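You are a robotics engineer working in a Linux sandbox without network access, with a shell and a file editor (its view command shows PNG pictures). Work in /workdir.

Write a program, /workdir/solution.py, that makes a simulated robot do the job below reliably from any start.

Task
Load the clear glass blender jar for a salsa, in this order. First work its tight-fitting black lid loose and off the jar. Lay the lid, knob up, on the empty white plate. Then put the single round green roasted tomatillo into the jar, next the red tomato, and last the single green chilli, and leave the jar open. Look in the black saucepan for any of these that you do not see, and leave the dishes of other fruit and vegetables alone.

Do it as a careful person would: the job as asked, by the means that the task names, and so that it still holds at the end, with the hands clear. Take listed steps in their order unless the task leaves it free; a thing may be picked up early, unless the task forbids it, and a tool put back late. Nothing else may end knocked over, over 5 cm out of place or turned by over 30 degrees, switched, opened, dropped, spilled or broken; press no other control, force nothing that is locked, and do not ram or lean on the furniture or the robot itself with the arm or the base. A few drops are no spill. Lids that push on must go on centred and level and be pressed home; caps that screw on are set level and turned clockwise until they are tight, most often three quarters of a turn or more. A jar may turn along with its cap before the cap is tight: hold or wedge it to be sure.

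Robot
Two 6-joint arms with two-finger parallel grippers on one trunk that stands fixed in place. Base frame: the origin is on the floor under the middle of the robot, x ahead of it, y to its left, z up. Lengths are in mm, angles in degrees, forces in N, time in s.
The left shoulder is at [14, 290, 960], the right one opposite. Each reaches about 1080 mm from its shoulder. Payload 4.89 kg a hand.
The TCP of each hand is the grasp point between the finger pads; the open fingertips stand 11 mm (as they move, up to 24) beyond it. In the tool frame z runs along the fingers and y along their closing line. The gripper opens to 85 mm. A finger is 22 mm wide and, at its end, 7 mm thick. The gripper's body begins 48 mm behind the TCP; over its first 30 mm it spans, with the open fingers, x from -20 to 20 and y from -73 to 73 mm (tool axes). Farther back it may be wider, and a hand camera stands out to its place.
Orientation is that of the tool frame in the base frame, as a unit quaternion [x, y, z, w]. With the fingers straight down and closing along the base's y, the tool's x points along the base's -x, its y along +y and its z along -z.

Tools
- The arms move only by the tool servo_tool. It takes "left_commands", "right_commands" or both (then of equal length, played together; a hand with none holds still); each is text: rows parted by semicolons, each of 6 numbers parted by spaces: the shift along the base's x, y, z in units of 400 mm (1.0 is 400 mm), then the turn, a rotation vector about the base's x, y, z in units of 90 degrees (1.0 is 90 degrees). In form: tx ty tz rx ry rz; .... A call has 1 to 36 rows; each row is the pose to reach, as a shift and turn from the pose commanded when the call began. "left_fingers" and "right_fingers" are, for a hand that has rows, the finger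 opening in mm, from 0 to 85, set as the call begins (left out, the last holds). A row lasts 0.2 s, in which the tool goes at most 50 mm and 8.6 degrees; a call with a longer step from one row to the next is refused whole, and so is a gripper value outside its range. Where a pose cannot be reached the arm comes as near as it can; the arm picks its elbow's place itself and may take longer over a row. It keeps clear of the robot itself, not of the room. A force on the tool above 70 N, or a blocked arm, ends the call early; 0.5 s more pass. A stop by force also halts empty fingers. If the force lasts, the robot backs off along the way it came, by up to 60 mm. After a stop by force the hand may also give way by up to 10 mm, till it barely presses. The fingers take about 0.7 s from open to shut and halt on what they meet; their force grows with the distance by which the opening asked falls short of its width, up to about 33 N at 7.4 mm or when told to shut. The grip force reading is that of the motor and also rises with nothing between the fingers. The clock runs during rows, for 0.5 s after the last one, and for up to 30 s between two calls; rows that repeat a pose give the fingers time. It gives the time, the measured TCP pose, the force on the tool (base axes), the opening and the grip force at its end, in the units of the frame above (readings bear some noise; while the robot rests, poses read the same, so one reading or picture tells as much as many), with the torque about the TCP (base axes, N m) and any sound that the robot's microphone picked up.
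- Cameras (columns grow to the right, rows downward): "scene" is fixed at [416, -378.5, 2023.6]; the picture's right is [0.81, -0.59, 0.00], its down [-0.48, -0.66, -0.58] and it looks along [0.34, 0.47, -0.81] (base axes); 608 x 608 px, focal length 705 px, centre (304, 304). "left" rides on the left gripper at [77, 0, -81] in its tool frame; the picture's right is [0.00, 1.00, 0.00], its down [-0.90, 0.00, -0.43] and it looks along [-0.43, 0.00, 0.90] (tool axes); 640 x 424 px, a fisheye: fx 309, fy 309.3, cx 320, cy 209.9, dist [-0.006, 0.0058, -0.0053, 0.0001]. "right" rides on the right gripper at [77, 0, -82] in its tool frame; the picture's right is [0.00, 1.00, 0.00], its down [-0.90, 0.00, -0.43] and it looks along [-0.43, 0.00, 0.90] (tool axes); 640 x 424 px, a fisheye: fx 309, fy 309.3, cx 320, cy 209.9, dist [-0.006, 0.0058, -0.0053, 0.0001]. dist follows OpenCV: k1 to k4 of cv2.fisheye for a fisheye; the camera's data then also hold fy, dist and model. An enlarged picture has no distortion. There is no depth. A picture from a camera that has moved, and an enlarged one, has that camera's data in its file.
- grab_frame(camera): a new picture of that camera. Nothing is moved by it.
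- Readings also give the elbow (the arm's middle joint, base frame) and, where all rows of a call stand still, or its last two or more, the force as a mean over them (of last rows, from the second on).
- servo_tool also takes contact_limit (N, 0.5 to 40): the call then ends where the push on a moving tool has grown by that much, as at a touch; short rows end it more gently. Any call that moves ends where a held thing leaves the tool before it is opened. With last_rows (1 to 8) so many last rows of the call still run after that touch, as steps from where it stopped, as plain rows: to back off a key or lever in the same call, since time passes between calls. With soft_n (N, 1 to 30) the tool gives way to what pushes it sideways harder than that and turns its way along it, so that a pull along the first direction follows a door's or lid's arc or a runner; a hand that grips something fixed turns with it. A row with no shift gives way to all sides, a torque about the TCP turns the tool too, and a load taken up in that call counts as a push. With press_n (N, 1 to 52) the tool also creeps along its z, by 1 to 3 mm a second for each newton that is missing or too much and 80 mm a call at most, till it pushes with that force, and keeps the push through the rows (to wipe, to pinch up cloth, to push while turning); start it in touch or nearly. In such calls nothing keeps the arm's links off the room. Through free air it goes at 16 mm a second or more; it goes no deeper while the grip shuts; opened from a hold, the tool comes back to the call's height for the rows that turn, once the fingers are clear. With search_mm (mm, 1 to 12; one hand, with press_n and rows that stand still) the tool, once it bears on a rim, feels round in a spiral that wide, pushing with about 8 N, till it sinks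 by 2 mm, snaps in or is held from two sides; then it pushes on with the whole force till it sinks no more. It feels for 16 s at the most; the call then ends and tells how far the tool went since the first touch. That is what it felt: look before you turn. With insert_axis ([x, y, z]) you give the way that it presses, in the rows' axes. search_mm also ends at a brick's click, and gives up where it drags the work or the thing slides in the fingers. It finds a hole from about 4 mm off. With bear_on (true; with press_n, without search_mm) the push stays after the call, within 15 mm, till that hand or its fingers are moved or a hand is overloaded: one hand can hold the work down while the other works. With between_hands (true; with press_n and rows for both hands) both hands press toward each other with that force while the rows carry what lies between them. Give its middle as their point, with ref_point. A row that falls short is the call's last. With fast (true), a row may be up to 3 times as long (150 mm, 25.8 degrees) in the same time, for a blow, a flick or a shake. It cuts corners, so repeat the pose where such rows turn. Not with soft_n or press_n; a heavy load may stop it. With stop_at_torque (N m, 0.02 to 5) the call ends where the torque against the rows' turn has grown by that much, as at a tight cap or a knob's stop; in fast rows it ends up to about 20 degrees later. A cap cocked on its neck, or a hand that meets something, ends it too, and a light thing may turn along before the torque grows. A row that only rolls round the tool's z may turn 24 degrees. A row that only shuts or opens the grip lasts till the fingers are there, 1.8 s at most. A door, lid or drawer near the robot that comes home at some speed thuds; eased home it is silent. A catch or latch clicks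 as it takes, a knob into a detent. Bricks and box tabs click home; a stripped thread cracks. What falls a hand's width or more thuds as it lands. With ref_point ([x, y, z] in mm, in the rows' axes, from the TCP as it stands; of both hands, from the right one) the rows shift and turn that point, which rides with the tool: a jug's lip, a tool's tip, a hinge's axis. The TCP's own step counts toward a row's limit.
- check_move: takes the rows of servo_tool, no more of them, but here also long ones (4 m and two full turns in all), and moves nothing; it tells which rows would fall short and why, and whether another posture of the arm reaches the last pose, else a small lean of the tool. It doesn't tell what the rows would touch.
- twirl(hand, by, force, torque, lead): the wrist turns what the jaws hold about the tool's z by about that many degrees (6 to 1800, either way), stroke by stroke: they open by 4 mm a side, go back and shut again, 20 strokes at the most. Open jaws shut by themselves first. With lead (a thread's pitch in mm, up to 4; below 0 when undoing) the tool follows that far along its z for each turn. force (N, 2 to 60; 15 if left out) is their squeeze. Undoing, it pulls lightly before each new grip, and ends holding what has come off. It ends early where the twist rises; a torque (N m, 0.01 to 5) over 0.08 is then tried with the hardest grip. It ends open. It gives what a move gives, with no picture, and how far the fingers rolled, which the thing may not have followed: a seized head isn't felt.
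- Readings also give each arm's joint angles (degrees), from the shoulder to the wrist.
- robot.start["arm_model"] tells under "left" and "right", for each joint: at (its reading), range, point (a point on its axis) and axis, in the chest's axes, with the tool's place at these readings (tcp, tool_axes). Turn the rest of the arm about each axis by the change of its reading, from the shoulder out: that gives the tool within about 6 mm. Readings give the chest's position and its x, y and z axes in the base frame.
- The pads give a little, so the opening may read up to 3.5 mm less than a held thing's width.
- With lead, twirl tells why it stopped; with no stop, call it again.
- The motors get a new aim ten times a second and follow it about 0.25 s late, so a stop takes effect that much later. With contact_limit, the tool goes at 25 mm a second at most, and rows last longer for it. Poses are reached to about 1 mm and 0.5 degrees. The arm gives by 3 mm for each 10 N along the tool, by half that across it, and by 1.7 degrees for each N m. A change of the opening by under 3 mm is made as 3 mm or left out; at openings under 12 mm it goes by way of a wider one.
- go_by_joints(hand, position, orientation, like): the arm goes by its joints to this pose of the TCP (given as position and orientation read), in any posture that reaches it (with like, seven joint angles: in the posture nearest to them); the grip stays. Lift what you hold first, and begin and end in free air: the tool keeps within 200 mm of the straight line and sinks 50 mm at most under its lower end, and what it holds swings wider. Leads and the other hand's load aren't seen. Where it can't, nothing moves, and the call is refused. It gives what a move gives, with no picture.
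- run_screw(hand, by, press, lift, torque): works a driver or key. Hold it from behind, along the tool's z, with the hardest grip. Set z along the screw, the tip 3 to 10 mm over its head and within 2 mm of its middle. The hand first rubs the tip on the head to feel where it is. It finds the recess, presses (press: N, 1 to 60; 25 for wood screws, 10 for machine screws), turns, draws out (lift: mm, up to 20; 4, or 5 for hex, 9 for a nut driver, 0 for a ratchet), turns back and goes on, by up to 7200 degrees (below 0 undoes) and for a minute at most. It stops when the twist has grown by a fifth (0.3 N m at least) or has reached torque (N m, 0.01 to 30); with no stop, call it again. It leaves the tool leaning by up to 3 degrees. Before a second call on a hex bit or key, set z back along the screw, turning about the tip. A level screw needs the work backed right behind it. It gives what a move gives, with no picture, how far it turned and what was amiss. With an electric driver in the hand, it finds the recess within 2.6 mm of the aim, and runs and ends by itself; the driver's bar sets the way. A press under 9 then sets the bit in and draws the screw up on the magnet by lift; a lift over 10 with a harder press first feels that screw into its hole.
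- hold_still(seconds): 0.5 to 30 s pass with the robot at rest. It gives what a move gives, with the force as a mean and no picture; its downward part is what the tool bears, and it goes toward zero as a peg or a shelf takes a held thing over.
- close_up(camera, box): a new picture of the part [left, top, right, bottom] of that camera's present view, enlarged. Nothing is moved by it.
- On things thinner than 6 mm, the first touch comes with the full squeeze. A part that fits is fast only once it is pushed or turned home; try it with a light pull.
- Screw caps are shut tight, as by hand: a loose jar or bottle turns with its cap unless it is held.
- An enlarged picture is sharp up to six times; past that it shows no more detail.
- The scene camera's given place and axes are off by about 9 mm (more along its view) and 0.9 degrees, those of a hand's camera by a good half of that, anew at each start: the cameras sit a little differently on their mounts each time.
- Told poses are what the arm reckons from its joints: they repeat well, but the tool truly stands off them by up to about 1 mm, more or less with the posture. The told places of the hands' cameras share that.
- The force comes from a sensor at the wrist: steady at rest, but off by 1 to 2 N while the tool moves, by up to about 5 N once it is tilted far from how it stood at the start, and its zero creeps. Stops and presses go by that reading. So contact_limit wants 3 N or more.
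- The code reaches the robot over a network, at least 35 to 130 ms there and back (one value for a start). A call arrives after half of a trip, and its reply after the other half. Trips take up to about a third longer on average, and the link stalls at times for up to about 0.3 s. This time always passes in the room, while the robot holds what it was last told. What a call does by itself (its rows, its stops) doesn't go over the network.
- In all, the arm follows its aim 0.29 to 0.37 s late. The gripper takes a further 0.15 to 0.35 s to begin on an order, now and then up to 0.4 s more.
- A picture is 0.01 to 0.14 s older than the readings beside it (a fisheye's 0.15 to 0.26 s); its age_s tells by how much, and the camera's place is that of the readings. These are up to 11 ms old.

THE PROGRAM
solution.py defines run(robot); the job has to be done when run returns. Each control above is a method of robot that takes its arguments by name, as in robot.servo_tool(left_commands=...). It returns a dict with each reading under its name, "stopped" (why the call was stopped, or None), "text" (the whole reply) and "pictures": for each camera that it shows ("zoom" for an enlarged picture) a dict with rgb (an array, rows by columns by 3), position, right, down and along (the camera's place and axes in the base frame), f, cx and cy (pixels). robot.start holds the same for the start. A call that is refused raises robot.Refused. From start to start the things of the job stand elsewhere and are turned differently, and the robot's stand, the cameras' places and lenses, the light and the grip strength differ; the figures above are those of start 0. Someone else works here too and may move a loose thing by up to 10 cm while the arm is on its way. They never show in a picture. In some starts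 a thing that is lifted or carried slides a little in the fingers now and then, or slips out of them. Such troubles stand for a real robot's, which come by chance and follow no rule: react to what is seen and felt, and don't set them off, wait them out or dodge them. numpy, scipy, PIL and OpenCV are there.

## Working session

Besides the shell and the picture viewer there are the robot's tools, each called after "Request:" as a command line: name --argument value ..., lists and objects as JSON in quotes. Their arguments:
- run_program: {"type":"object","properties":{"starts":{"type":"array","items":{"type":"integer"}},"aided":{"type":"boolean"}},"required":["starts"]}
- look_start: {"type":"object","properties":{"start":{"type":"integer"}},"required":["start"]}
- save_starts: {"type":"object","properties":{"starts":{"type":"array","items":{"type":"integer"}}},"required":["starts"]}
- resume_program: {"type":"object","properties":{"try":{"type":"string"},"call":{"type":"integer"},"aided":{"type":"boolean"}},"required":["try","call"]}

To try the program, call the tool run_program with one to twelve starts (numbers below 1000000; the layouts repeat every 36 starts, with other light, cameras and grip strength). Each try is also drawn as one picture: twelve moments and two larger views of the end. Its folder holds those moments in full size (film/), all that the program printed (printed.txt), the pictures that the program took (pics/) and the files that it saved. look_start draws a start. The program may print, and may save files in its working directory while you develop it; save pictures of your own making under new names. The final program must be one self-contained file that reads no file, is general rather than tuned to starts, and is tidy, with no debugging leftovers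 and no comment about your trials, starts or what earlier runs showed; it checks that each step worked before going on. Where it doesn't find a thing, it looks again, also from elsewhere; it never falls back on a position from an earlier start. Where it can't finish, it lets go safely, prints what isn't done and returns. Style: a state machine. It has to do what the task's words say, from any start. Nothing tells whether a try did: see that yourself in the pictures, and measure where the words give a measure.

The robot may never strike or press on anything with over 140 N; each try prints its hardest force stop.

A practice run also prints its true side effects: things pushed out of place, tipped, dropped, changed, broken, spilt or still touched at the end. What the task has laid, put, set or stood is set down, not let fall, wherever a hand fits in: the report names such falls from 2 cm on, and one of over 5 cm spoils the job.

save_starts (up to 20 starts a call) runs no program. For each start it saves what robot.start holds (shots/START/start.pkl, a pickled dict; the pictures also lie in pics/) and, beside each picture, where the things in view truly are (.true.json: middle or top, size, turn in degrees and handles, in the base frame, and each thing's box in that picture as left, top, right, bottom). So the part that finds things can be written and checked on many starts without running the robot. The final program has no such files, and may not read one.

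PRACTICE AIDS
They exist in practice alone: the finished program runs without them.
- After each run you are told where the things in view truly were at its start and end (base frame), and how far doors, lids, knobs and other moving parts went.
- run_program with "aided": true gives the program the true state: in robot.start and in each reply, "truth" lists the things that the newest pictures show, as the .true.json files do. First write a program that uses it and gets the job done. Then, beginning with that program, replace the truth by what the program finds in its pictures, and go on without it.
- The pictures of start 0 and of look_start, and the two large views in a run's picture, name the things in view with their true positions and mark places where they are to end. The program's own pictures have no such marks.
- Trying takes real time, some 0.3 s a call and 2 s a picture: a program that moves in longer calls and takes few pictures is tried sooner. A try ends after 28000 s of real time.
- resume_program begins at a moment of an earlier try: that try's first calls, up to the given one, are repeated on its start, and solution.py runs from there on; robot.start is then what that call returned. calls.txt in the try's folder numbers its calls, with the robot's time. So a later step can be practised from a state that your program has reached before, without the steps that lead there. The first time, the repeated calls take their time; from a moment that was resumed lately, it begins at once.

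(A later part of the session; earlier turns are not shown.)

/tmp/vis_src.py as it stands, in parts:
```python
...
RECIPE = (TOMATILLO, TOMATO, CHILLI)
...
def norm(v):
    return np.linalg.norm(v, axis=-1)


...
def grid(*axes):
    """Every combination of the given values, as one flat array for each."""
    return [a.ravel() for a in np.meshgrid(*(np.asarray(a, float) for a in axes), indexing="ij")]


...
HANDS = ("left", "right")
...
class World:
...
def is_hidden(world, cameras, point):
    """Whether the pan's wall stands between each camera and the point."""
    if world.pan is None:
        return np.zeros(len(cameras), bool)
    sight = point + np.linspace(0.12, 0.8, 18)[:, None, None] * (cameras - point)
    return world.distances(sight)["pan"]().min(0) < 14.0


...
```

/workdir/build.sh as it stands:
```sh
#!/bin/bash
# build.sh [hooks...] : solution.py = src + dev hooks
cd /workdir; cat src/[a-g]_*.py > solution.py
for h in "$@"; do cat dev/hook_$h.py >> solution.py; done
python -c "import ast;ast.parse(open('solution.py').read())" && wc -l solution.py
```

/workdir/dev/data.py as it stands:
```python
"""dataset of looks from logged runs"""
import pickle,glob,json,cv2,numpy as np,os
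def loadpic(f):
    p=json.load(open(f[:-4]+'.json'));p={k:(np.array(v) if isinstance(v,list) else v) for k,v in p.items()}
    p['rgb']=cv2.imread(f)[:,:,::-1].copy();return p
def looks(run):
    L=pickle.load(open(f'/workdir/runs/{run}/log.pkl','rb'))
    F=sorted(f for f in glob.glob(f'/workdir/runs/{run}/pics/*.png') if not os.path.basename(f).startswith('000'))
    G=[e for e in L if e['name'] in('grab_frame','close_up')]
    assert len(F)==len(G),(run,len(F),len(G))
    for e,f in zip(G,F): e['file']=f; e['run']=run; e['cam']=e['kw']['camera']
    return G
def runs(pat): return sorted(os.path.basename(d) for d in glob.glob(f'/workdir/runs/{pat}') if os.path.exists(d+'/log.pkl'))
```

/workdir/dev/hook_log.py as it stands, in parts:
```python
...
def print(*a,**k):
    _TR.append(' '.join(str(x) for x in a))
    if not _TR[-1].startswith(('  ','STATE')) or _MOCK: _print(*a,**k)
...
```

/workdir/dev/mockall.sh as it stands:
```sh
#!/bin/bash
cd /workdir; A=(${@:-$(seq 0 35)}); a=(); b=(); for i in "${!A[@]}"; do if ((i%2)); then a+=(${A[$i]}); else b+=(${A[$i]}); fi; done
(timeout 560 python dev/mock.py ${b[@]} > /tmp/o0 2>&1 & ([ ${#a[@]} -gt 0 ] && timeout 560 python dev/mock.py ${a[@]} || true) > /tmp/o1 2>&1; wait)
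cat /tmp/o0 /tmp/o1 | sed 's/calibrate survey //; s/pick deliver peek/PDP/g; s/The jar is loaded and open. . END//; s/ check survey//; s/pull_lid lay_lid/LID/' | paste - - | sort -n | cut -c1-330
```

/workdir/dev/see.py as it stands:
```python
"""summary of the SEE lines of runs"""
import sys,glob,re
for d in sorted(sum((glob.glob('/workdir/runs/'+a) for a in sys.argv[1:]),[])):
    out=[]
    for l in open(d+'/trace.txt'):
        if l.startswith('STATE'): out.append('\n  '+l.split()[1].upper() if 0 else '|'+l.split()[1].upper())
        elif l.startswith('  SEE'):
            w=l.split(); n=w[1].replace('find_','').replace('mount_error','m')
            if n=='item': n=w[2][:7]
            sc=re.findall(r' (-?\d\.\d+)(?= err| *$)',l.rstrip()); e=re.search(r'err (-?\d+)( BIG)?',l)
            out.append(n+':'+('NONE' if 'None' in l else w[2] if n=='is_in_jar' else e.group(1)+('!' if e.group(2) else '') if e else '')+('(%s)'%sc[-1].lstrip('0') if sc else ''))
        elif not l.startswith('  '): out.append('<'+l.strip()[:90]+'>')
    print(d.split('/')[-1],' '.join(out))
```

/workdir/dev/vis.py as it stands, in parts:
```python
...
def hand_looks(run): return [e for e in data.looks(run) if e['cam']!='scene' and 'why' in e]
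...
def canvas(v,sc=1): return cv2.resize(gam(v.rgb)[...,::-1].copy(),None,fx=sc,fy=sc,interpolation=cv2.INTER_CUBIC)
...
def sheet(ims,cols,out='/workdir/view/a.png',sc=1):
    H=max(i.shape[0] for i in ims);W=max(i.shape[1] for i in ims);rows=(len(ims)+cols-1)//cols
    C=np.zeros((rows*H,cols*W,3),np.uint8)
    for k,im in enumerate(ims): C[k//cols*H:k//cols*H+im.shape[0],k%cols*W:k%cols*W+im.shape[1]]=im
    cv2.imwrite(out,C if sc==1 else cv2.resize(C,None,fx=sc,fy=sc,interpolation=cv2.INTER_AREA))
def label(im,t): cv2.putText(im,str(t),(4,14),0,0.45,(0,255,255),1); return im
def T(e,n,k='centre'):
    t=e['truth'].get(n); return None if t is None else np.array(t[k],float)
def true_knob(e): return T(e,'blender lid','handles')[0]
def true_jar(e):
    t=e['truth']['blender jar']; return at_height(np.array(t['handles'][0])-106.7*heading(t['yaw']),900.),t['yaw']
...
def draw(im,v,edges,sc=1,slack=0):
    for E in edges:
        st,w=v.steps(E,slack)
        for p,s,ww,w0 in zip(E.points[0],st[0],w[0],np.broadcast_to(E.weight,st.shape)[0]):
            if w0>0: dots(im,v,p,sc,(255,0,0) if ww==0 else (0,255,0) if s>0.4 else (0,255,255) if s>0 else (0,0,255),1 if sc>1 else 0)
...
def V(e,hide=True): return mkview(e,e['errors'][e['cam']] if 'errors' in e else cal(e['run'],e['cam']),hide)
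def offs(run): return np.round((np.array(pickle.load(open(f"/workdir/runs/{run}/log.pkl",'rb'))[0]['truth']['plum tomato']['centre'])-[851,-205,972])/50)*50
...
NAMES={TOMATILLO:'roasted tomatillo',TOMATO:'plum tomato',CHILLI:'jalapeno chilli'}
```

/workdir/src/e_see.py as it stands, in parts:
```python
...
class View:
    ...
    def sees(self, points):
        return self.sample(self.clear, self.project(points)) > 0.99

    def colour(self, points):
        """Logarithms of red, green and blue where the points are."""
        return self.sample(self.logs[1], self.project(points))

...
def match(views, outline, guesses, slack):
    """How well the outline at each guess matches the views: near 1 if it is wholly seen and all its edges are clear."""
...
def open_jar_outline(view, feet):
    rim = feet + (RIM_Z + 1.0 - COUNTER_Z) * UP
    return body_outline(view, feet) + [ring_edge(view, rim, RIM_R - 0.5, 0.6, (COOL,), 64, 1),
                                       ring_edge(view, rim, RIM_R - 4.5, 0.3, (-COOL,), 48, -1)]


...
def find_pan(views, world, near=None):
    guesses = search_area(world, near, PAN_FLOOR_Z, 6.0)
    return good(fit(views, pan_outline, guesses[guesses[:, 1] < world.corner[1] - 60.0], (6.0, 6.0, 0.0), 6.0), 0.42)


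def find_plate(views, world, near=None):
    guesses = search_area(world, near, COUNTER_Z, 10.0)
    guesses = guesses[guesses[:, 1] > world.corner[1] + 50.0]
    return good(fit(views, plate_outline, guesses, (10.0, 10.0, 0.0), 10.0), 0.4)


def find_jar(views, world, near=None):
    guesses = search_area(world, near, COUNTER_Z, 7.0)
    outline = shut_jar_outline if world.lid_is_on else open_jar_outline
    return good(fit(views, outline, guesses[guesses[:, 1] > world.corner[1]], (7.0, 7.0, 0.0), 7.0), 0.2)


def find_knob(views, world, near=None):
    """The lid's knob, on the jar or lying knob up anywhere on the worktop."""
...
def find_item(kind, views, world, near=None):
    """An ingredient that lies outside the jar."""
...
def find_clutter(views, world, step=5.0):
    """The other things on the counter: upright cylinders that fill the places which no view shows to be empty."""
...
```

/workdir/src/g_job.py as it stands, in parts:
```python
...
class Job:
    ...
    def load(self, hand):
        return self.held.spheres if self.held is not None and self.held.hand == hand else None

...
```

```bash
cd /workdir && cat > dev/v13.py <<'E'
"""best false scores"""
exec(open('/workdir/dev/vis.py').read())
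_fit=fit; AWAY=[None]
def fit(views, outline, guesses, spacing, slack, keep=6):
    if AWAY[0] is not None and len(guesses): guesses=guesses[norm((guesses[:,:3]-AWAY[0])[:,:2])>45]
    return _fit(views, outline, guesses, spacing, slack, keep)
def both(f,truth):
    AWAY[0]=None; f(); a=SC[-1]; AWAY[0]=truth; f(); b=SC[-1]; AWAY[0]=None; return '%.2f/%.2f'%(a,b)
for run in data.runs('01[78]*')[int(sys.argv[1])::2]:
    G=hand_looks(run)[:4]; vs=[V(e) for e in G]; e=G[3]; o=offs(run)
    w=World(jar=true_jar(e)[0],handle=true_jar(e)[1],knob=true_knob(e),corner=o+[648,-35,900],pan=o+[850.5,-241,947],plate=T(e,'enamel plate'))
    w.clutter=find_clutter(vs,w)
    out=['pan',both(lambda:find_pan(vs,w),w.pan),'plate',both(lambda:find_plate(vs,w),w.plate),'knob',both(lambda:find_knob(vs,w),w.knob),'jar',both(lambda:find_jar(vs,w),w.jar)]
    for k in RECIPE: out+=[k.name,both(lambda:find_item(k,vs,w),T(e,NAMES[k]))]
    print(run,*out,flush=True)
E
(python dev/v13.py 0 > /tmp/a0 & python dev/v13.py 1 >/tmp/a1; wait); cat /tmp/a0 /tmp/a1
```

```text
017_start108 pan 0.76/0.49 plate 0.72/0.34 knob 0.71/0.43 jar 0.67/0.30 tomatillo 0.56/0.45 tomato 0.65/0.00 chilli 0.69/0.00
017_start110 pan 0.80/0.54 plate 0.65/0.29 knob 0.71/0.41 jar 0.65/0.28 tomatillo 0.58/0.34 tomato 0.65/0.00 chilli 0.70/0.00
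017_start115 pan 0.72/0.49 plate 0.58/0.28 knob 0.75/0.42 jar 0.59/0.29 tomatillo 0.58/0.00 tomato 0.64/0.24 chilli 0.69/0.00
017_start119 pan 0.68/0.50 plate 0.79/0.36 knob 0.62/0.42 jar 0.55/0.28 tomatillo 0.59/0.00 tomato 0.62/0.00 chilli 0.69/0.00
017_start126 pan 0.72/0.53 plate 0.72/0.27 knob 0.57/0.43 jar 0.54/0.26 tomatillo 0.61/0.00 tomato 0.65/0.00 chilli 0.72/0.00
017_start135 pan 0.76/0.53 plate 0.71/0.28 knob 0.73/0.34 jar 0.65/0.24 tomatillo 0.60/0.00 tomato 0.60/0.00 chilli 0.74/0.00
018_start36 pan 0.72/0.50 plate 0.82/0.26 knob 0.67/0.41 jar 0.68/0.28 tomatillo 0.57/0.31 tomato 0.64/0.00 chilli 0.68/0.00
018_start38 pan 0.71/0.51 plate 0.60/0.28 knob 0.57/0.33 jar 0.53/0.25 tomatillo 0.52/0.28 tomato 0.61/0.00 chilli 0.58/0.00
018_start40 pan 0.73/0.47 plate 0.77/0.30 knob 0.81/0.30 jar 0.71/0.27 tomatillo 0.55/0.00 tomato 0.64/0.44 chilli 0.74/0.00
018_start46 pan 0.74/0.50 plate 0.60/0.38 knob 0.67/0.38 jar 0.57/0.23 tomatillo 0.54/0.42 tomato 0.57/0.30 chilli 0.73/0.00
017_start109 pan 0.78/0.55 plate 0.69/0.26 knob 0.71/0.48 jar 0.61/0.27 tomatillo 0.62/0.00 tomato 0.68/0.00 chilli 0.72/0.00
017_start111 pan 0.67/0.48 plate 0.55/0.29 knob 0.62/0.39 jar 0.54/0.28 tomatillo 0.56/0.00 tomato 0.60/0.00 chilli 0.70/0.00
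017_start118 pan 0.78/0.53 plate 0.68/0.36 knob 0.77/0.44 jar 0.66/0.25 tomatillo 0.55/0.47 tomato 0.66/0.00 chilli 0.70/0.00
017_start123 pan 0.73/0.58 plate 0.72/0.29 knob 0.68/0.39 jar 0.57/0.26 tomatillo 0.56/0.32 tomato 0.68/0.00 chilli 0.78/0.00
017_start127 pan 0.68/0.50 plate 0.52/0.28 knob 0.58/0.35 jar 0.47/0.24 tomatillo 0.61/0.41 tomato 0.63/0.00 chilli 0.74/0.00
017_start137 pan 0.70/0.53 plate 0.74/0.32 knob 0.69/0.41 jar 0.59/0.24 tomatillo 0.57/0.34 tomato 0.63/0.34 chilli 0.69/0.00
018_start37 pan 0.74/0.53 plate 0.65/0.28 knob 0.64/0.39 jar 0.55/0.25 tomatillo 0.58/0.00 tomato 0.64/0.00 chilli 0.68/0.00
018_start39 pan 0.76/0.53 plate 0.64/0.28 knob 0.71/0.30 jar 0.62/0.27 tomatillo 0.63/0.09 tomato 0.65/0.21 chilli 0.76/0.00
018_start42 pan 0.73/0.52 plate 0.81/0.33 knob 0.69/0.41 jar 0.67/0.27 tomatillo 0.64/0.42 tomato 0.63/0.26 chilli 0.74/0.00
018_start47 pan 0.75/0.53 plate 0.79/0.34 knob 0.71/0.43 jar 0.62/0.29 tomatillo 0.54/0.00 tomato 0.63/0.00 chilli 0.73/0.00
```

```bash
cd /workdir && dev/mockall.sh 0 1 2 3 6 10 20 30 35 27 && ./build.sh log
```

```text
0 turn_jar turn_jar LID turn_back turn_back PDP pick deliver set_down PDP PDP	     /  clock 274 calls 152 cpu 8 troubles 0
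1 LID PDP PDP PDP	     /  clock 174 calls 99 cpu 16 troubles 0
2 turn_jar LID turn_back PDP PDP PDP	     /  clock 200 calls 117 cpu 16 troubles 0
3 slide_jar pick set_down slide_jar LID PDP PDP PDP	     /  clock 257 calls 135 cpu 9 troubles 0
6 turn_jar LID turn_back pick deliver set_down PDP pick deliver set_down PDP PDP	     /  clock 286 calls 149 cpu 13 troubles 0
10 slide_jar LID PDP PDP PDP	     /  clock 171 calls 99 cpu 16 troubles 0
20 turn_jar LID turn_back PDP PDP PDP	     /  clock 215 calls 118 cpu 14 troubles 0
27 slide_jar pick set_down slide_jar turn_jar LID turn_back PDP PDP PDP	     /  clock 268 calls 150 cpu 20 troubles 0
30 turn_jar LID turn_back PDP PDP PDP	     /  clock 201 calls 117 cpu 13 troubles 0
35 LID PDP PDP PDP	     /  clock 195 calls 102 cpu 6 troubles 0
1930 solution.py
```

Request:
run_program --starts '[41,43,44,45,48,49,53,66]' --aided true

```text
start 41: the program ran to its end; ended at 265 s after 121 calls; force stops 0; side effects: none; picture: runs/019_start41/film.png
truly, at the start (base frame, mm): blender jar middle [798.0, 82.0, 1017.0], turned -159.0 degrees; blender lid middle [820.0, 91.0, 1150.0], turned -159.0 degrees; enamel plate middle [795.0, 455.0, 911.0], turned 149.0 degrees; roasted tomatillo middle [889.0, -285.0, 964.0], turned -93.0 degrees; plum tomato middle [851.0, -205.0, 972.0], turned -95.0 degrees; jalapeno chilli middle [853.0, 258.0, 911.0], turned 4.0 degrees
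truly, at the end (base frame, mm): blender jar middle [798.0, 82.0, 1017.0], turned -159.0 degrees; blender lid middle [794.0, 455.0, 927.0], turned -159.0 degrees; enamel plate middle [795.0, 455.0, 911.0], turned 149.0 degrees; roasted tomatillo middle [809.0, 68.0, 939.0], turned -15.0 degrees; plum tomato middle [841.0, 85.0, 953.0], turned -105.0 degrees; jalapeno chilli middle [808.0, 98.0, 957.0], turned -48.0 degrees; saucepan middle [903.0, -308.0, 1005.0], turned -52.0 degrees
truly, parts that move: blender rotor turns from 0 (shut) to 360 (open) degrees: -0 at the start, -0.1 to 11 on the way, 11 at the end; oven knob turns from 0 (shut) to 240 (open) degrees: 0 at the start, 0 to 0 on the way, 0 at the end; oven light button slides from 0 (shut) to 4 (open) mm: -0 at the start, -0 to -0 on the way, -0 at the end; pot drawer slides from 0 (shut) to 350 (open) mm: 0 at the start, 0 to 0 on the way, 0 at the end; pan drawer slides from 0 (shut) to 350 (open) mm: 0 at the start, 0 to 0 on the way, 0 at the end; front left burner knob turns from 0 (shut) to 160 (open) degrees: 0 at the start, 0 to 0 on the way, 0 at the end; back left burner knob turns from 0 (shut) to 160 (open) degrees: 0 at the start, 0 to 0 on the way, 0 at the end
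The jar is loaded and open.
END clock 264 calls 121 cpu 36 troubles 0

start 43: the program ran to its end; ended at 223 s after 111 calls; force stops 0; side effects: none; picture: runs/019_start43/film.png
truly, at the start (base frame, mm): blender jar middle [686.0, 28.0, 1017.0], turned -137.0 degrees; blender lid middle [704.0, 45.0, 1150.0], turned -137.0 degrees; enamel plate middle [791.0, 421.0, 911.0], turned 136.0 degrees; roasted tomatillo middle [839.0, -335.0, 964.0], turned -93.0 degrees; plum tomato middle [801.0, -255.0, 972.0], turned -95.0 degrees; jalapeno chilli middle [951.0, 220.0, 911.0], turned -8.0 degrees
truly, at the end (base frame, mm): blender jar middle [687.0, 29.0, 1017.0], turned -137.0 degrees; blender lid middle [792.0, 422.0, 927.0], turned -137.0 degrees; enamel plate middle [791.0, 421.0, 911.0], turned 136.0 degrees; roasted tomatillo middle [677.0, 39.0, 938.0], turned -137.0 degrees; plum tomato middle [724.0, 41.0, 951.0], turned -111.0 degrees; jalapeno chilli middle [712.0, 81.0, 954.0], turned 32.0 degrees; saucepan middle [853.0, -358.0, 1005.0], turned -52.0 degrees
truly, parts that move: blender rotor turns from 0 (shut) to 360 (open) degrees: -0 at the start, -2.5 to 11.4 on the way, 11.4 at the end; oven knob turns from 0 (shut) to 240 (open) degrees: 0 at the start, 0 to 0 on the way, 0 at the end; oven light button slides from 0 (shut) to 4 (open) mm: -0 at the start, -0 to -0 on the way, -0 at the end; front left burner knob turns from 0 (shut) to 160 (open) degrees: 0 at the start, 0 to 0 on the way, 0 at the end; pot drawer slides from 0 (shut) to 350 (open) mm: 0 at the start, 0 to 0 on the way, 0 at the end; pan drawer slides from 0 (shut) to 350 (open) mm: 0 at the start, 0 to 0 on the way, 0 at the end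; back left burner knob turns from 0 (shut) to 160 (open) degrees: 0 at the start, 0 to 0 on the way, 0 at the end
The jar is loaded and open.
END clock 222 calls 111 cpu 32 troubles 0

start 44: the program ran to its end; ended at 217 s after 111 calls; force stops 0; side effects: none; picture: runs/019_start44/film.png
truly, at the start (base frame, mm): blender jar middle [831.0, 123.0, 1017.0], turned -92.0 degrees; blender lid middle [832.0, 147.0, 1150.0], turned -92.0 degrees; enamel plate middle [861.0, 685.0, 911.0], turned -70.0 degrees; roasted tomatillo middle [889.0, -285.0, 964.0], turned -93.0 degrees; plum tomato middle [851.0, -205.0, 972.0], turned -95.0 degrees; jalapeno chilli middle [899.0, 408.0, 911.0], turned 45.0 degrees
truly, at the end (base frame, mm): blender jar middle [830.0, 123.0, 1017.0], turned -92.0 degrees; blender lid middle [861.0, 685.0, 927.0], turned -50.0 degrees; enamel plate middle [861.0, 685.0, 911.0], turned -70.0 degrees; roasted tomatillo middle [806.0, 145.0, 937.0], turned -69.0 degrees; plum tomato middle [853.0, 143.0, 958.0], turned -157.0 degrees; jalapeno chilli middle [797.0, 150.0, 970.0], turned 96.0 degrees; saucepan middle [903.0, -308.0, 1005.0], turned -52.0 degrees
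truly, parts that move: blender rotor turns from 0 (shut) to 360 (open) degrees: -0 at the start, -0.4 to -0 on the way, -0.4 at the end; oven knob turns from 0 (shut) to 240 (open) degrees: 0 at the start, 0 to 0 on the way, 0 at the end; oven light button slides from 0 (shut) to 4 (open) mm: -0 at the start, -0 to -0 on the way, -0 at the end; pot drawer slides from 0 (shut) to 350 (open) mm: 0 at the start, 0 to 0 on the way, 0 at the end; pan drawer slides from 0 (shut) to 350 (open) mm: 0 at the start, 0 to 0 on the way, 0 at the end; front left burner knob turns from 0 (shut) to 160 (open) degrees: 0 at the start, 0 to 0 on the way, 0 at the end
The jar is loaded and open.
END clock 217 calls 111 cpu 28 troubles 0

start 45: the program ran to its end; ended at 213 s after 107 calls; force stops 0; side effects: none; picture: runs/019_start45/film.png
truly, at the start (base frame, mm): blender jar middle [855.0, 121.0, 1017.0], turned -158.0 degrees; blender lid middle [877.0, 131.0, 1150.0], turned -158.0 degrees; enamel plate middle [877.0, 702.0, 911.0], turned 179.0 degrees; roasted tomatillo middle [889.0, -285.0, 964.0], turned -93.0 degrees; plum tomato middle [851.0, -205.0, 972.0], turned -95.0 degrees; jalapeno chilli middle [917.0, 322.0, 911.0], turned 88.0 degrees
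truly, at the end (base frame, mm): blender jar middle [855.0, 121.0, 1017.0], turned -158.0 degrees; blender lid middle [877.0, 703.0, 927.0], turned -128.0 degrees; enamel plate middle [877.0, 702.0, 911.0], turned 179.0 degrees; roasted tomatillo middle [874.0, 156.0, 937.0], turned -74.0 degrees; plum tomato middle [885.0, 107.0, 961.0], turned 90.0 degrees; jalapeno chilli middle [869.0, 141.0, 964.0], turned -21.0 degrees; saucepan middle [903.0, -308.0, 1005.0], turned -52.0 degrees
truly, parts that move: blender rotor turns from 0 (shut) to 360 (open) degrees: -0 at the start, -18.6 to -0 on the way, -16.9 at the end; oven knob turns from 0 (shut) to 240 (open) degrees: 0 at the start, 0 to 0 on the way, 0 at the end; oven light button slides from 0 (shut) to 4 (open) mm: -0 at the start, -0 to -0 on the way, -0 at the end; pot drawer slides from 0 (shut) to 350 (open) mm: 0 at the start, 0 to 0 on the way, 0 at the end; pan drawer slides from 0 (shut) to 350 (open) mm: 0 at the start, 0 to 0 on the way, 0 at the end; front left burner knob turns from 0 (shut) to 160 (open) degrees: 0 at the start, 0 to 0 on the way, 0 at the end; back left burner knob turns from 0 (shut) to 160 (open) degrees: 0 at the start, 0 to 0 on the way, 0 at the end; centre burner knob turns from 0 (shut) to 160 (open) degrees: 0 at the start, 0 to 0 on the way, 0 at the end
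The jar is loaded and open.
END clock 213 calls 107 cpu 25 troubles 0

start 48: the program ran to its end; ended at 216 s after 107 calls; force stops 0; side effects: none; picture: runs/019_start48/film.png
truly, at the start (base frame, mm): blender jar middle [913.0, 66.0, 1017.0], turned -81.0 degrees; blender lid middle [909.0, 90.0, 1150.0], turned -81.0 degrees; enamel plate middle [926.0, 581.0, 911.0], turned 106.0 degrees; roasted tomatillo middle [939.0, -335.0, 964.0], turned -93.0 degrees; plum tomato middle [901.0, -255.0, 972.0], turned -95.0 degrees; jalapeno chilli middle [950.0, 321.0, 911.0], turned 90.0 degrees
truly, at the end (base frame, mm): blender jar middle [914.0, 66.0, 1017.0], turned -82.0 degrees; blender lid middle [932.0, 583.0, 929.0], turned -61.0 degrees; enamel plate middle [927.0, 581.0, 911.0], turned 106.0 degrees; roasted tomatillo middle [886.0, 94.0, 936.0], turned -15.0 degrees; plum tomato middle [932.0, 90.0, 950.0], turned -95.0 degrees; jalapeno chilli middle [892.0, 66.0, 959.0], turned 145.0 degrees
truly, parts that move: blender rotor turns from 0 (shut) to 360 (open) degrees: -0 at the start, -1.9 to -0 on the way, -1.2 at the end; oven knob turns from 0 (shut) to 240 (open) degrees: 0 at the start, 0 to 0 on the way, 0 at the end; oven light button slides from 0 (shut) to 4 (open) mm: -0 at the start, -0 to -0 on the way, -0 at the end; pot drawer slides from 0 (shut) to 350 (open) mm: 0 at the start, 0 to 0 on the way, 0 at the end; pan drawer slides from 0 (shut) to 350 (open) mm: 0 at the start, 0 to 0 on the way, 0 at the end; front left burner knob turns from 0 (shut) to 160 (open) degrees: 0 at the start, 0 to 0 on the way, 0 at the end
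The jar is loaded and open.
END clock 216 calls 107 cpu 21 troubles 0

start 49: the program ran to its end; ended at 267 s after 135 calls; force stops 0; side effects: none; picture: runs/019_start49/film.png
truly, at the start (base frame, mm): blender jar middle [881.0, 102.0, 1017.0], turned 40.0 degrees; blender lid middle [863.0, 87.0, 1150.0], turned 40.0 degrees; enamel plate middle [746.0, 662.0, 911.0], turned 178.0 degrees; roasted tomatillo middle [889.0, -284.0, 964.0], turned -93.0 degrees; plum tomato middle [851.0, -205.0, 972.0], turned -95.0 degrees; jalapeno chilli middle [919.0, 596.0, 911.0], turned 126.0 degrees
truly, at the end (base frame, mm): blender jar middle [953.0, 126.0, 1017.0], turned 39.0 degrees; blender lid middle [746.0, 661.0, 927.0], turned -121.0 degrees; enamel plate middle [746.0, 662.0, 911.0], turned 178.0 degrees; roasted tomatillo middle [960.0, 117.0, 938.0], turned -21.0 degrees; plum tomato middle [929.0, 91.0, 952.0], turned 161.0 degrees; jalapeno chilli middle [947.0, 143.0, 948.0], turned 152.0 degrees; saucepan middle [903.0, -308.0, 1005.0], turned -52.0 degrees
truly, parts that move: blender rotor turns from 0 (shut) to 360 (open) degrees: -0 at the start, -9 to -0 on the way, -9 at the end; pot drawer slides from 0 (shut) to 350 (open) mm: 0 at the start, 0 to 0 on the way, 0 at the end; oven knob turns from 0 (shut) to 240 (open) degrees: 0 at the start, 0 to 0 on the way, 0 at the end; pan drawer slides from 0 (shut) to 350 (open) mm: 0 at the start, 0 to 0 on the way, 0 at the end; oven light button slides from 0 (shut) to 4 (open) mm: -0 at the start, -0 to -0 on the way, -0 at the end; front left burner knob turns from 0 (shut) to 160 (open) degrees: 0 at the start, 0 to 0 on the way, 0 at the end; back left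 burner knob turns from 0 (shut) to 160 (open) degrees: 0 at the start, 0 to 0 on the way, 0 at the end; centre burner knob turns from 0 (shut) to 160 (open) degrees: 0 at the start, 0 to 0 on the way, 0 at the end
The jar is loaded and open.
END clock 267 calls 135 cpu 28 troubles 0

start 53: the program ran to its end; ended at 326 s after 161 calls; force stops 0; side effects: none; picture: runs/019_start53/film.png
truly, at the start (base frame, mm): blender jar middle [771.0, 191.0, 1017.0], turned 50.0 degrees; blender lid middle [755.0, 173.0, 1150.0], turned 50.0 degrees; enamel plate middle [764.0, 623.0, 911.0], turned -152.0 degrees; roasted tomatillo middle [889.0, -285.0, 964.0], turned -93.0 degrees; plum tomato middle [851.0, -205.0, 972.0], turned -95.0 degrees; jalapeno chilli middle [1061.0, 190.0, 911.0], turned 3.0 degrees
truly, at the end (base frame, mm): blender jar middle [766.0, 191.0, 1017.0], turned 51.0 degrees; blender lid middle [762.0, 624.0, 927.0], turned -116.0 degrees; enamel plate middle [764.0, 623.0, 911.0], turned -152.0 degrees; roasted tomatillo middle [731.0, 157.0, 938.0], turned 43.0 degrees; plum tomato middle [766.0, 188.0, 953.0], turned -27.0 degrees; jalapeno chilli middle [717.0, 173.0, 956.0], turned -116.0 degrees; saucepan middle [903.0, -308.0, 1005.0], turned -52.0 degrees
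truly, parts that move: blender rotor turns from 0 (shut) to 360 (open) degrees: -0 at the start, -2.9 to -0 on the way, -2.6 at the end; pot drawer slides from 0 (shut) to 350 (open) mm: 0 at the start, 0 to 0 on the way, 0 at the end; pan drawer slides from 0 (shut) to 350 (open) mm: 0 at the start, 0 to 0 on the way, 0 at the end; oven knob turns from 0 (shut) to 240 (open) degrees: 0 at the start, 0 to 0 on the way, 0 at the end; oven light button slides from 0 (shut) to 4 (open) mm: -0 at the start, -0 to -0 on the way, -0 at the end; front left burner knob turns from 0 (shut) to 160 (open) degrees: 0 at the start, 0 to 0 on the way, 0 at the end; back left burner knob turns from 0 (shut) to 160 (open) degrees: 0 at the start, 0 to 0 on the way, 0 at the end; centre burner knob turns from 0 (shut) to 160 (open) degrees: 0 at the start, 0 to 0 on the way, 0 at the end
The jar is loaded and open.
END clock 326 calls 161 cpu 33 troubles 0

start 66: the program ran to its end; ended at 332 s after 167 calls; force stops 0; side effects: none; picture: runs/019_start66/film.png
truly, at the start (base frame, mm): blender jar middle [804.0, 106.0, 1017.0], turned -28.0 degrees; blender lid middle [783.0, 118.0, 1150.0], turned -28.0 degrees; enamel plate middle [884.0, 362.0, 911.0], turned -161.0 degrees; roasted tomatillo middle [939.0, -285.0, 964.0], turned -93.0 degrees; plum tomato middle [901.0, -205.0, 972.0], turned -95.0 degrees; jalapeno chilli middle [980.0, 79.0, 911.0], turned -101.0 degrees
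truly, at the end (base frame, mm): blender jar middle [807.0, 94.0, 1017.0], turned -36.0 degrees; blender lid middle [884.0, 363.0, 927.0], turned -82.0 degrees; enamel plate middle [884.0, 362.0, 911.0], turned -161.0 degrees; roasted tomatillo middle [761.0, 99.0, 938.0], turned -93.0 degrees; plum tomato middle [807.0, 101.0, 949.0], turned -110.0 degrees; jalapeno chilli middle [765.0, 128.0, 944.0], turned -158.0 degrees
truly, parts that move: blender rotor turns from 0 (shut) to 360 (open) degrees: -0 at the start, -0 to 3.6 on the way, 3.5 at the end; oven knob turns from 0 (shut) to 240 (open) degrees: 0 at the start, 0 to 0 on the way, 0 at the end; oven light button slides from 0 (shut) to 4 (open) mm: -0 at the start, -0 to -0 on the way, -0 at the end; front left burner knob turns from 0 (shut) to 160 (open) degrees: 0 at the start, 0 to 0 on the way, 0 at the end; pot drawer slides from 0 (shut) to 350 (open) mm: 0 at the start, 0 to 0 on the way, 0 at the end; pan drawer slides from 0 (shut) to 350 (open) mm: 0 at the start, 0 to 0 on the way, 0 at the end; back left burner knob turns from 0 (shut) to 160 (open) degrees: 0 at the start, 0 to 0 on the way, 0 at the end; centre burner knob turns from 0 (shut) to 160 (open) degrees: 0 at the start, 0 to 0 on the way, 0 at the end
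The jar is loaded and open.
END clock 332 calls 167 cpu 48 troubles 0
```

```bash
cd /workdir; python dev/see.py '019*'; grep -h '|' runs/019_start49/trace.txt | grep -i 'jar ' | cut -c1-220 | tail -20
```

```text
019_start41 |CALIBRATE m:(.75) m:(.84) |SURVEY corner:(.62) pan:5(.72) plate:5(.6) knob:5(.65) handle:-2(.69) chilli:7(.63) tomato:7(.65) tomatil:4(.45) |PULL_LID jar:3(.4) handle:-2(.82) knob:3(.69) |LAY_LID plate:3(.42) knob:4(.71) |PICK pan:1(.73) tomatil:0(.53) |DELIVER jar:2(.38) |PEEK jar:1(.53) is_in_jar:tomatillo |SURVEY pan:4(.72) plate:6(.54) knob:6(.6) jar:3(.39) handle:-1(.69) chilli:7(.64) tomato:7(.65) tomatil:NONE(.0) pan:4(.7) plate:6(.54) knob:5(.6) jar:2(.41) handle:-1(.71) chilli:7(.64) tomato:2(.7) tomatil:NONE(.0) pan:4(.69) plate:5(.48) knob:4(.56) jar:2(.41) handle:-1(.7) chilli:11(.71) tomato:2(.7) tomatil:NONE(.0) pan:4(.69) plate:3(.46) knob:4(.58) jar:2(.41) handle:-1(.7) chilli:11(.71) tomato:2(.7) tomatil:NONE(.0) |PICK pan:2(.77) tomato:2(.71) |DELIVER jar:4(.49) |PEEK jar:2(.55) is_in_jar:tomato |PICK chilli:7(.76) |DELIVER jar:2(.5) |PEEK jar:1(.54) is_in_jar:chilli |CHECK |SURVEY pan:5(.73) plate:5(.52) knob:5(.6) jar:4(.39) handle:-2(.69) <The jar is loaded and open.> <END clock 264 calls 121 cpu 36 troubles 0>
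019_start43 |CALIBRATE m:(.8) m:(.73) |SURVEY corner:(.59) pan:4(.7) plate:6(.59) knob:2(.56) handle:-0(.56) chilli:9(.73) tomato:2(.65) tomatil:6(.6) |PULL_LID jar:3(.43) handle:-1(.67) knob:3(.73) |LAY_LID plate:0(.6) knob:3(.68) |PICK pan:1(.78) tomatil:0(.74) pan:2(.74) tomatil:0(.67) |DELIVER jar:1(.47) |PEEK jar:1(.53) is_in_jar:tomatillo |PICK pan:3(.8) tomato:3(.72) pan:4(.79) tomato:3(.74) |DELIVER jar:2(.44) |PEEK jar:2(.41) is_in_jar:tomato |PICK chilli:9(.8) chilli:9(.81) |DELIVER jar:2(.46) |PEEK jar:1(.49) is_in_jar:chilli |CHECK |SURVEY pan:4(.7) plate:6(.55) knob:5(.6) jar:4(.29) handle:-1(.53) <The jar is loaded and open.> <END clock 222 calls 111 cpu 32 troubles 0>
019_start44 |CALIBRATE m:(.74) m:(.72) |SURVEY corner:(.57) pan:4(.7) plate:5(.52) knob:1(.54) handle:2(.52) chilli:4(.78) tomato:8(.58) tomatil:4(.57) |PULL_LID jar:3(.47) handle:-0(.74) knob:2(.73) |LAY_LID plate:2(.5) knob:1(.74) |PICK pan:3(.72) tomatil:2(.55) pan:2(.71) tomatil:2(.54) |DELIVER jar:1(.4) |PEEK jar:1(.44) is_in_jar:tomatillo |PICK pan:1(.79) tomato:1(.65) |DELIVER jar:3(.34) |PEEK jar:2(.43) is_in_jar:tomato |PICK chilli:8(.75) |DELIVER jar:3(.47) |PEEK jar:1(.43) is_in_jar:chilli |CHECK |SURVEY pan:3(.67) plate:3(.52) knob:4(.6) jar:2(.29) handle:0(.65) <The jar is loaded and open.> <END clock 217 calls 111 cpu 28 troubles 0>
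019_start45 |CALIBRATE m:(.74) m:(.72) |SURVEY corner:(.79) pan:2(.74) plate:3(.64) knob:3(.64) handle:-2(.62) chilli:7(.75) tomato:4(.58) tomatil:6(.48) |PULL_LID jar:3(.52) handle:0(.73) knob:2(.73) |LAY_LID plate:2(.59) knob:1(.73) |PICK pan:2(.76) tomatil:2(.56) |DELIVER jar:1(.47) |PEEK jar:1(.48) is_in_jar:tomatillo |PICK pan:1(.78) tomato:2(.61) |DELIVER jar:2(.44) |PEEK jar:2(.48) is_in_jar:tomato |PICK chilli:9(.76) |DELIVER jar:1(.45) |PEEK jar:2(.48) is_in_jar:chilli |CHECK |SURVEY pan:2(.77) plate:1(.61) knob:1(.66) jar:1(.36) handle:-1(.63) <The jar is loaded and open.> <END clock 213 calls 107 cpu 25 troubles 0>
019_start48 |CALIBRATE m:(.67) m:(.73) |SURVEY corner:(.57) pan:1(.74) plate:3(.86) knob:2(.64) handle:-1(.63) chilli:0(.72) tomato:1(.63) tomatil:3(.62) |PULL_LID jar:2(.55) handle:-1(.68) knob:1(.73) |LAY_LID plate:7(.6) knob:2(.69) |PICK pan:1(.75) tomatil:0(.66) |DELIVER jar:1(.62) |PEEK jar:1(.56) is_in_jar:tomatillo |PICK pan:1(.79) tomato:2(.71) |DELIVER jar:2(.59) |PEEK jar:1(.57) is_in_jar:tomato |PICK chilli:5(.74) |DELIVER jar:1(.58) |PEEK jar:1(.55) is_in_jar:chilli |CHECK |SURVEY pan:4(.75) plate:3(.72) knob:5(.72) jar:1(.55) handle:-0(.75) <The jar is loaded and open.> <END clock 216 calls 107 cpu 21 troubles 0>
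019_start49 |CALIBRATE m:(.76) m:(.8) |SURVEY corner:(.64) pan:4(.78) plate:1(.64) knob:5(.65) handle:0(.38) chilli:5(.73) tomato:6(.66) tomatil:4(.56) |TURN_JAR knob:1(.55) knob:1(.8) |PULL_LID jar:2(.62) handle:0(.83) knob:1(.81) |LAY_LID plate:9(.49) plate:1(.53) plate:2(.54) knob:2(.64) |TURN_BACK jar:1(.7) jar:66!(.46) |PICK pan:1(.71) tomatil:1(.53) |DELIVER jar:1(.6) jar:1(.54) |PEEK jar:2(.49) is_in_jar:tomatillo |PICK pan:1(.79) tomato:1(.7) |DELIVER jar:3(.6) |PEEK jar:0(.49) is_in_jar:tomato |PICK chilli:6(.76) |DELIVER jar:1(.46) |PEEK jar:1(.53) is_in_jar:chilli |CHECK |SURVEY pan:4(.78) plate:1(.61) knob:3(.52) jar:3(.59) handle:1(.73) <The jar is loaded and open.> <END clock 267 calls 135 cpu 28 troubles 0>
019_start53 |CALIBRATE m:(.83) m:(.74) |SURVEY corner:(.66) pan:3(.8) plate:3(.67) knob:1(.73) handle:-0(.53) chilli:6(.68) tomato:5(.62) tomatil:3(.55) |SLIDE_JAR knob:1(.83) knob:1(.81) |PICK chilli:9(.81) |SET_DOWN |SLIDE_JAR knob:1(.81) knob:1(.83) |TURN_JAR knob:1(.81) knob:1(.85) |PULL_LID jar:2(.55) handle:-1(.81) knob:1(.81) |LAY_LID plate:1(.65) knob:1(.65) |TURN_BACK jar:1(.53) jar:0(.52) |PICK pan:1(.72) tomatil:1(.57) |DELIVER jar:1(.49) |PEEK jar:1(.59) is_in_jar:tomatillo |PICK pan:2(.79) tomato:3(.69) |DELIVER jar:2(.56) |PEEK jar:2(.56) is_in_jar:tomato |PICK chilli:6(.77) |DELIVER jar:1(.58) |PEEK jar:2(.5) is_in_jar:chilli |CHECK |SURVEY pan:2(.8) plate:2(.69) knob:2(.66) jar:1(.45) handle:0(.65) <The jar is loaded and open.> <END clock 326 calls 161 cpu 33 troubles 0>
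019_start66 |CALIBRATE m:(.74) m:(.79) |SURVEY corner:(.66) pan:1(.77) plate:4(.59) knob:2(.61) handle:2(.55) chilli:11(.68) tomato:2(.6) tomatil:2(.5) |SLIDE_JAR |TURN_JAR knob:2(.82) knob:1(.75) |PULL_LID jar:4(.51) handle:0(.58) knob:1(.77) |LAY_LID plate:6(.46) plate:1(.52) knob:1(.72) |TURN_BACK jar:1(.36) jar:1(.38) |PICK pan:2(.72) tomatil:2(.52) |DELIVER jar:3(.34) |PEEK jar:2(.41) is_in_jar:tomatillo |PICK pan:0(.75) tomato:3(.64) |DELIVER jar:2(.36) |PEEK jar:92!(.43) jar:95!(.37) |SURVEY pan:0(.77) plate:5(.55) knob:4(.56) jar:5(.31) handle:-4(.63) chilli:11(.7) tomato:NONE(.24) pan:1(.76) plate:5(.55) knob:5(.56) jar:5(.32) handle:-4(.61) chilli:11(.7) tomato:NONE(.24) pan:1(.76) plate:5(.47) knob:4(.5) jar:3(.29) handle:-2(.61) chilli:10(.72) tomato:NONE(.24) pan:1(.76) plate:2(.46) knob:3(.52) jar:2(.29) handle:-1(.59) chilli:13(.72) tomato:NONE(.24) |PICK chilli:7(.62) |DELIVER jar:0(.58) |PEEK jar:93!(.37) jar:97!(.3) |SURVEY pan:0(.76) plate:4(.55) knob:3(.56) jar:4(.32) handle:-4(.64) chilli:NONE(.0) pan:1(.77) plate:4(.55) knob:3(.56) jar:5(.32) handle:-4(.62) chilli:NONE(.0) pan:1(.77) plate:4(.49) knob:2(.52) jar:3(.31) handle:-2(.62) chilli:NONE(.0) pan:1(.77) plate:2(.48) knob:2(.53) jar:2(.31) handle:-1(.58) chilli:NONE(.0) |CHECK |SURVEY pan:0(.76) plate:4(.57) knob:4(.57) jar:5(.31) handle:-4(.63) <The jar is loaded and open.> <END clock 332 calls 167 cpu 48 troubles 0>
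  #22 45.1 l rows24  [860.2, 82.8, 1177.0] F [-0.6, -0.6, -1.2] op 39.1 27.5   | jar [843, 98, 1017] y149 t0 lid [864, 86, 1150] y149 t0
  #64 125.9 l rows24  [795.8, 106.8, 1134.7] F [-2.7, -0.3, 3.1] op 7.6 27.7   | jar [879, 99, 1017] y39 t0
  #66 128.7 l rows4  [798.2, 126.5, 1179.4] F [-1.9, 0.5, 0.9] op 36.4 0.1   | jar [889, 102, 1017] y39 t0
  #67 grab_frame left | jar [909, 110, 1017] y39 t0
  #68 grab_frame right | jar [931, 118, 1018] y39 t2
  #69 134.8 l rows15 {'left_fingers': 85.0} [500.5, 470.3, 1340.0] F [-1.2, -0.2, 0.0] op 85.2 0.1   | jar [954, 126, 1017] y39 t0
```

View /workdir/runs/019_start66/film.png

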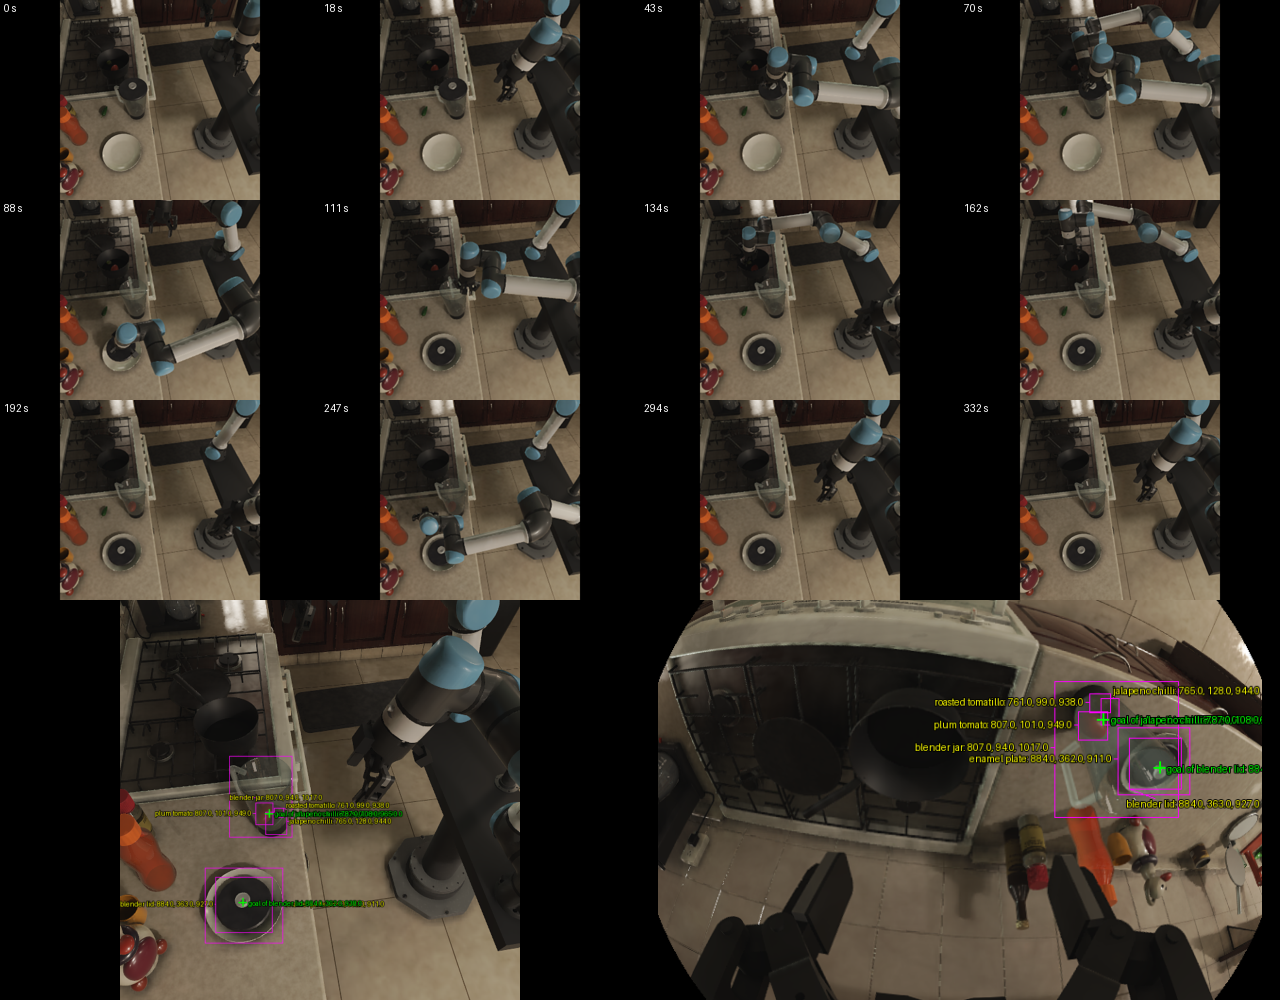

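```bash
cd /workdir && cat > dev/v14.py <<'E'
exec(open('/workdir/dev/vis.py').read())
ims=[]
for run,n in (('019_start66',1),('019_start66',2),('019_start66',0),('019_start41',0)):
    e=[e for e in hand_looks(run) if e['state']=='peek'][n]; v=V(e); w=World(**e['world']); j=true_jar(e)[0]
    im=canvas(v); f=find_jar([v],w,w.jar); print(run,f-j,SC[-1],match([v],open_jar_outline,j[None],2.0))
    draw(im,v,open_jar_outline(v,f[None]),1,2.0); ims.append(label(im,run))
    c=v.colour(T(e,'roasted tomatillo')[None])[0]; print(np.exp(c)-12,c[0]-c[1],c[1]-c[2])
sheet(ims,2)
E
python dev/v14.py
```

```text
019_start66 [91.9021133  -5.85668642  0.        ] 0.4333158512182813 [0.39470714]
[30.701492 27.658432 14.371553] 0.07393026 0.40801764
019_start66 [ 33.9921133  -88.68668642   0.        ] 0.3660785226903926 [0.41379319]
[28.727806 24.052193 13.479397] 0.121943474 0.3470974
019_start66 [-1.5078867  -0.35668642  0.        ] 0.4122590044589358 [0.38205686]
[38.20618  37.277824 18.203304] 0.018663883 0.48952293
019_start41 [-0.27303151 -0.46786022  0.        ] 0.5316442785595328 [0.54323416]
[49.133385 45.01373  23.253654] 0.069766045 0.4807229
```

View /workdir/view/a.png

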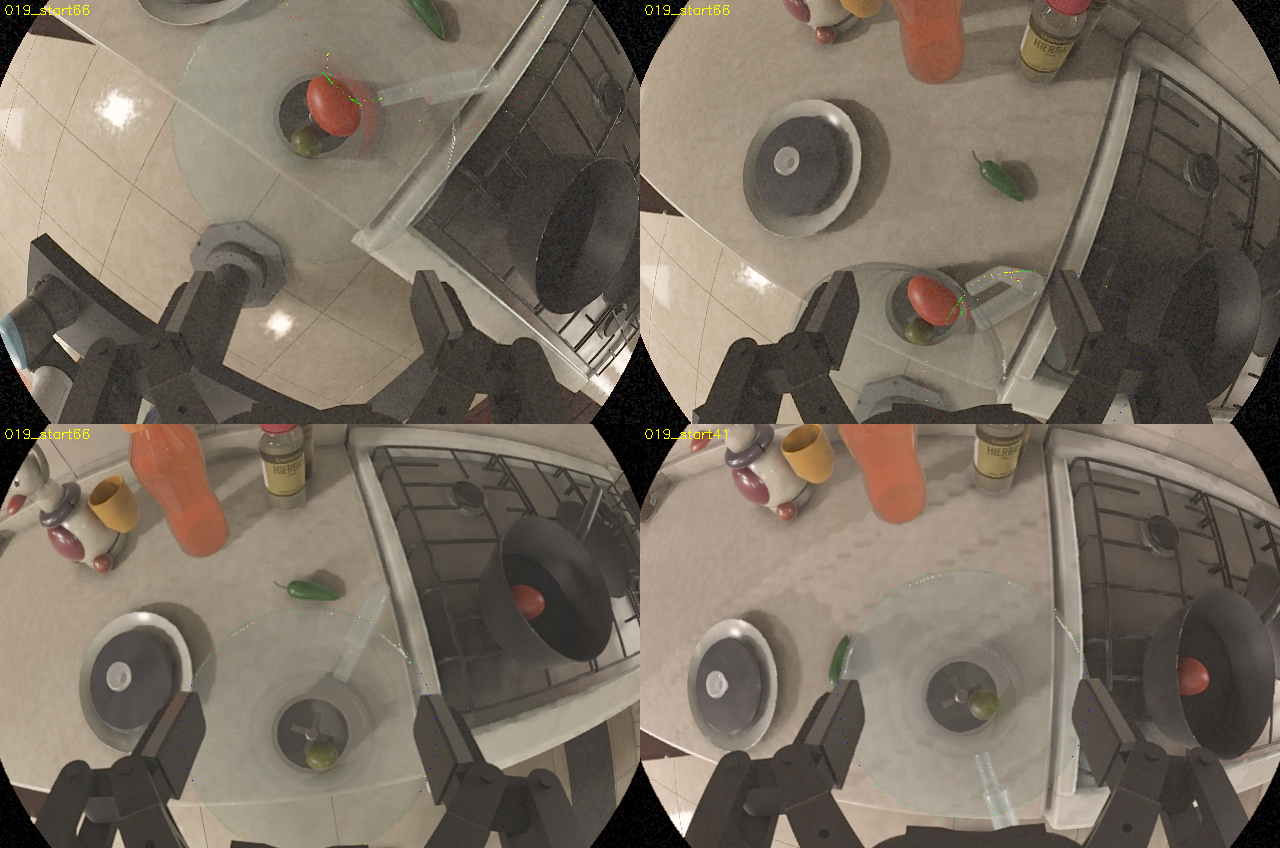

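```bash
cd /workdir && cat > dev/v15.py <<'E'
"""colour statistics"""
exec(open('/workdir/dev/vis.py').read())
rows=[]
for run in data.runs('01[789]*'):
    G=hand_looks(run); o=offs(run); corner=o+[648,-35,900]
    pts=corner+np.stack(grid(np.arange(20,400,15),np.arange(20,800,15),[0]),-1)
    ref={}
    for h in HANDS:
        cs=[]
        for e in G[:4]:
            if e['cam']==h: v=V(e); cs.append(v.colour(pts[v.sees(pts)]))
        ref[h]=np.median(np.vstack(cs),0)
    for e in G:
        v=V(e); w=World(pan=o+[850.5,-241,947])
        for k in RECIPE:
            c=T(e,NAMES[k]); 
            if c is None or not v.sees(c[None])[0] or (e['held'] and e['held'][1]==k.name): continue
            if is_hidden(w,v.place[None],c)[0]: continue
            inj=norm((c-true_jar(e)[0])[:2])<60
            if inj and e['state']!='peek': continue
            P=c+np.random.default_rng(0).normal(size=(30,3))*k.width*0.1
            rows.append((run,e['cam'],k.name,inj,norm(c-v.place),np.median(v.colour(P),0),ref[e['cam']],os.path.basename(e['file'])))
pickle.dump(rows,open('/tmp/col.pkl','wb'))
E
python dev/v15.py; cat > dev/v16.py <<'E'
import pickle,numpy as np,matplotlib; matplotlib.use('Agg'); import matplotlib.pyplot as plt
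R=pickle.load(open('/tmp/col.pkl','rb'))
f,ax=plt.subplots(1,2,figsize=(13,6))
for n,col in (('tomatillo','y'),('tomato','r'),('chilli','g')):
    for inj,m in ((0,'.'),(1,'x')):
        r=[x for x in R if x[2]==n and x[3]==inj]; c=np.array([x[5] for x in r]); ref=np.array([x[6] for x in r])
        ax[0].plot(c[:,0]-c[:,1],c[:,1]-c[:,2],col+m); d=c-ref; ax[1].plot(d[:,0]-d[:,1],d[:,1]-d[:,2],col+m)
ref=np.array([x[6] for x in R]); ax[0].plot(ref[:,0]-ref[:,1],ref[:,1]-ref[:,2],'b+')
for a in ax: a.grid()
plt.tight_layout(); plt.savefig('/workdir/view/a.png',dpi=85)
print(np.exp(ref).min(0),np.exp(ref).max(0))
E
python dev/v16.py
```

```text
Traceback (most recent call last):
  File "/workdir/dev/v16.py", line 1, in <module>
    import pickle,numpy as np,matplotlib; matplotlib.use('Agg'); import matplotlib.pyplot as plt
    ^^^^^^^^^^^^^^^^^^^^^^^^^^^^^^^^^^^^
ModuleNotFoundError: No module named 'matplotlib'
```

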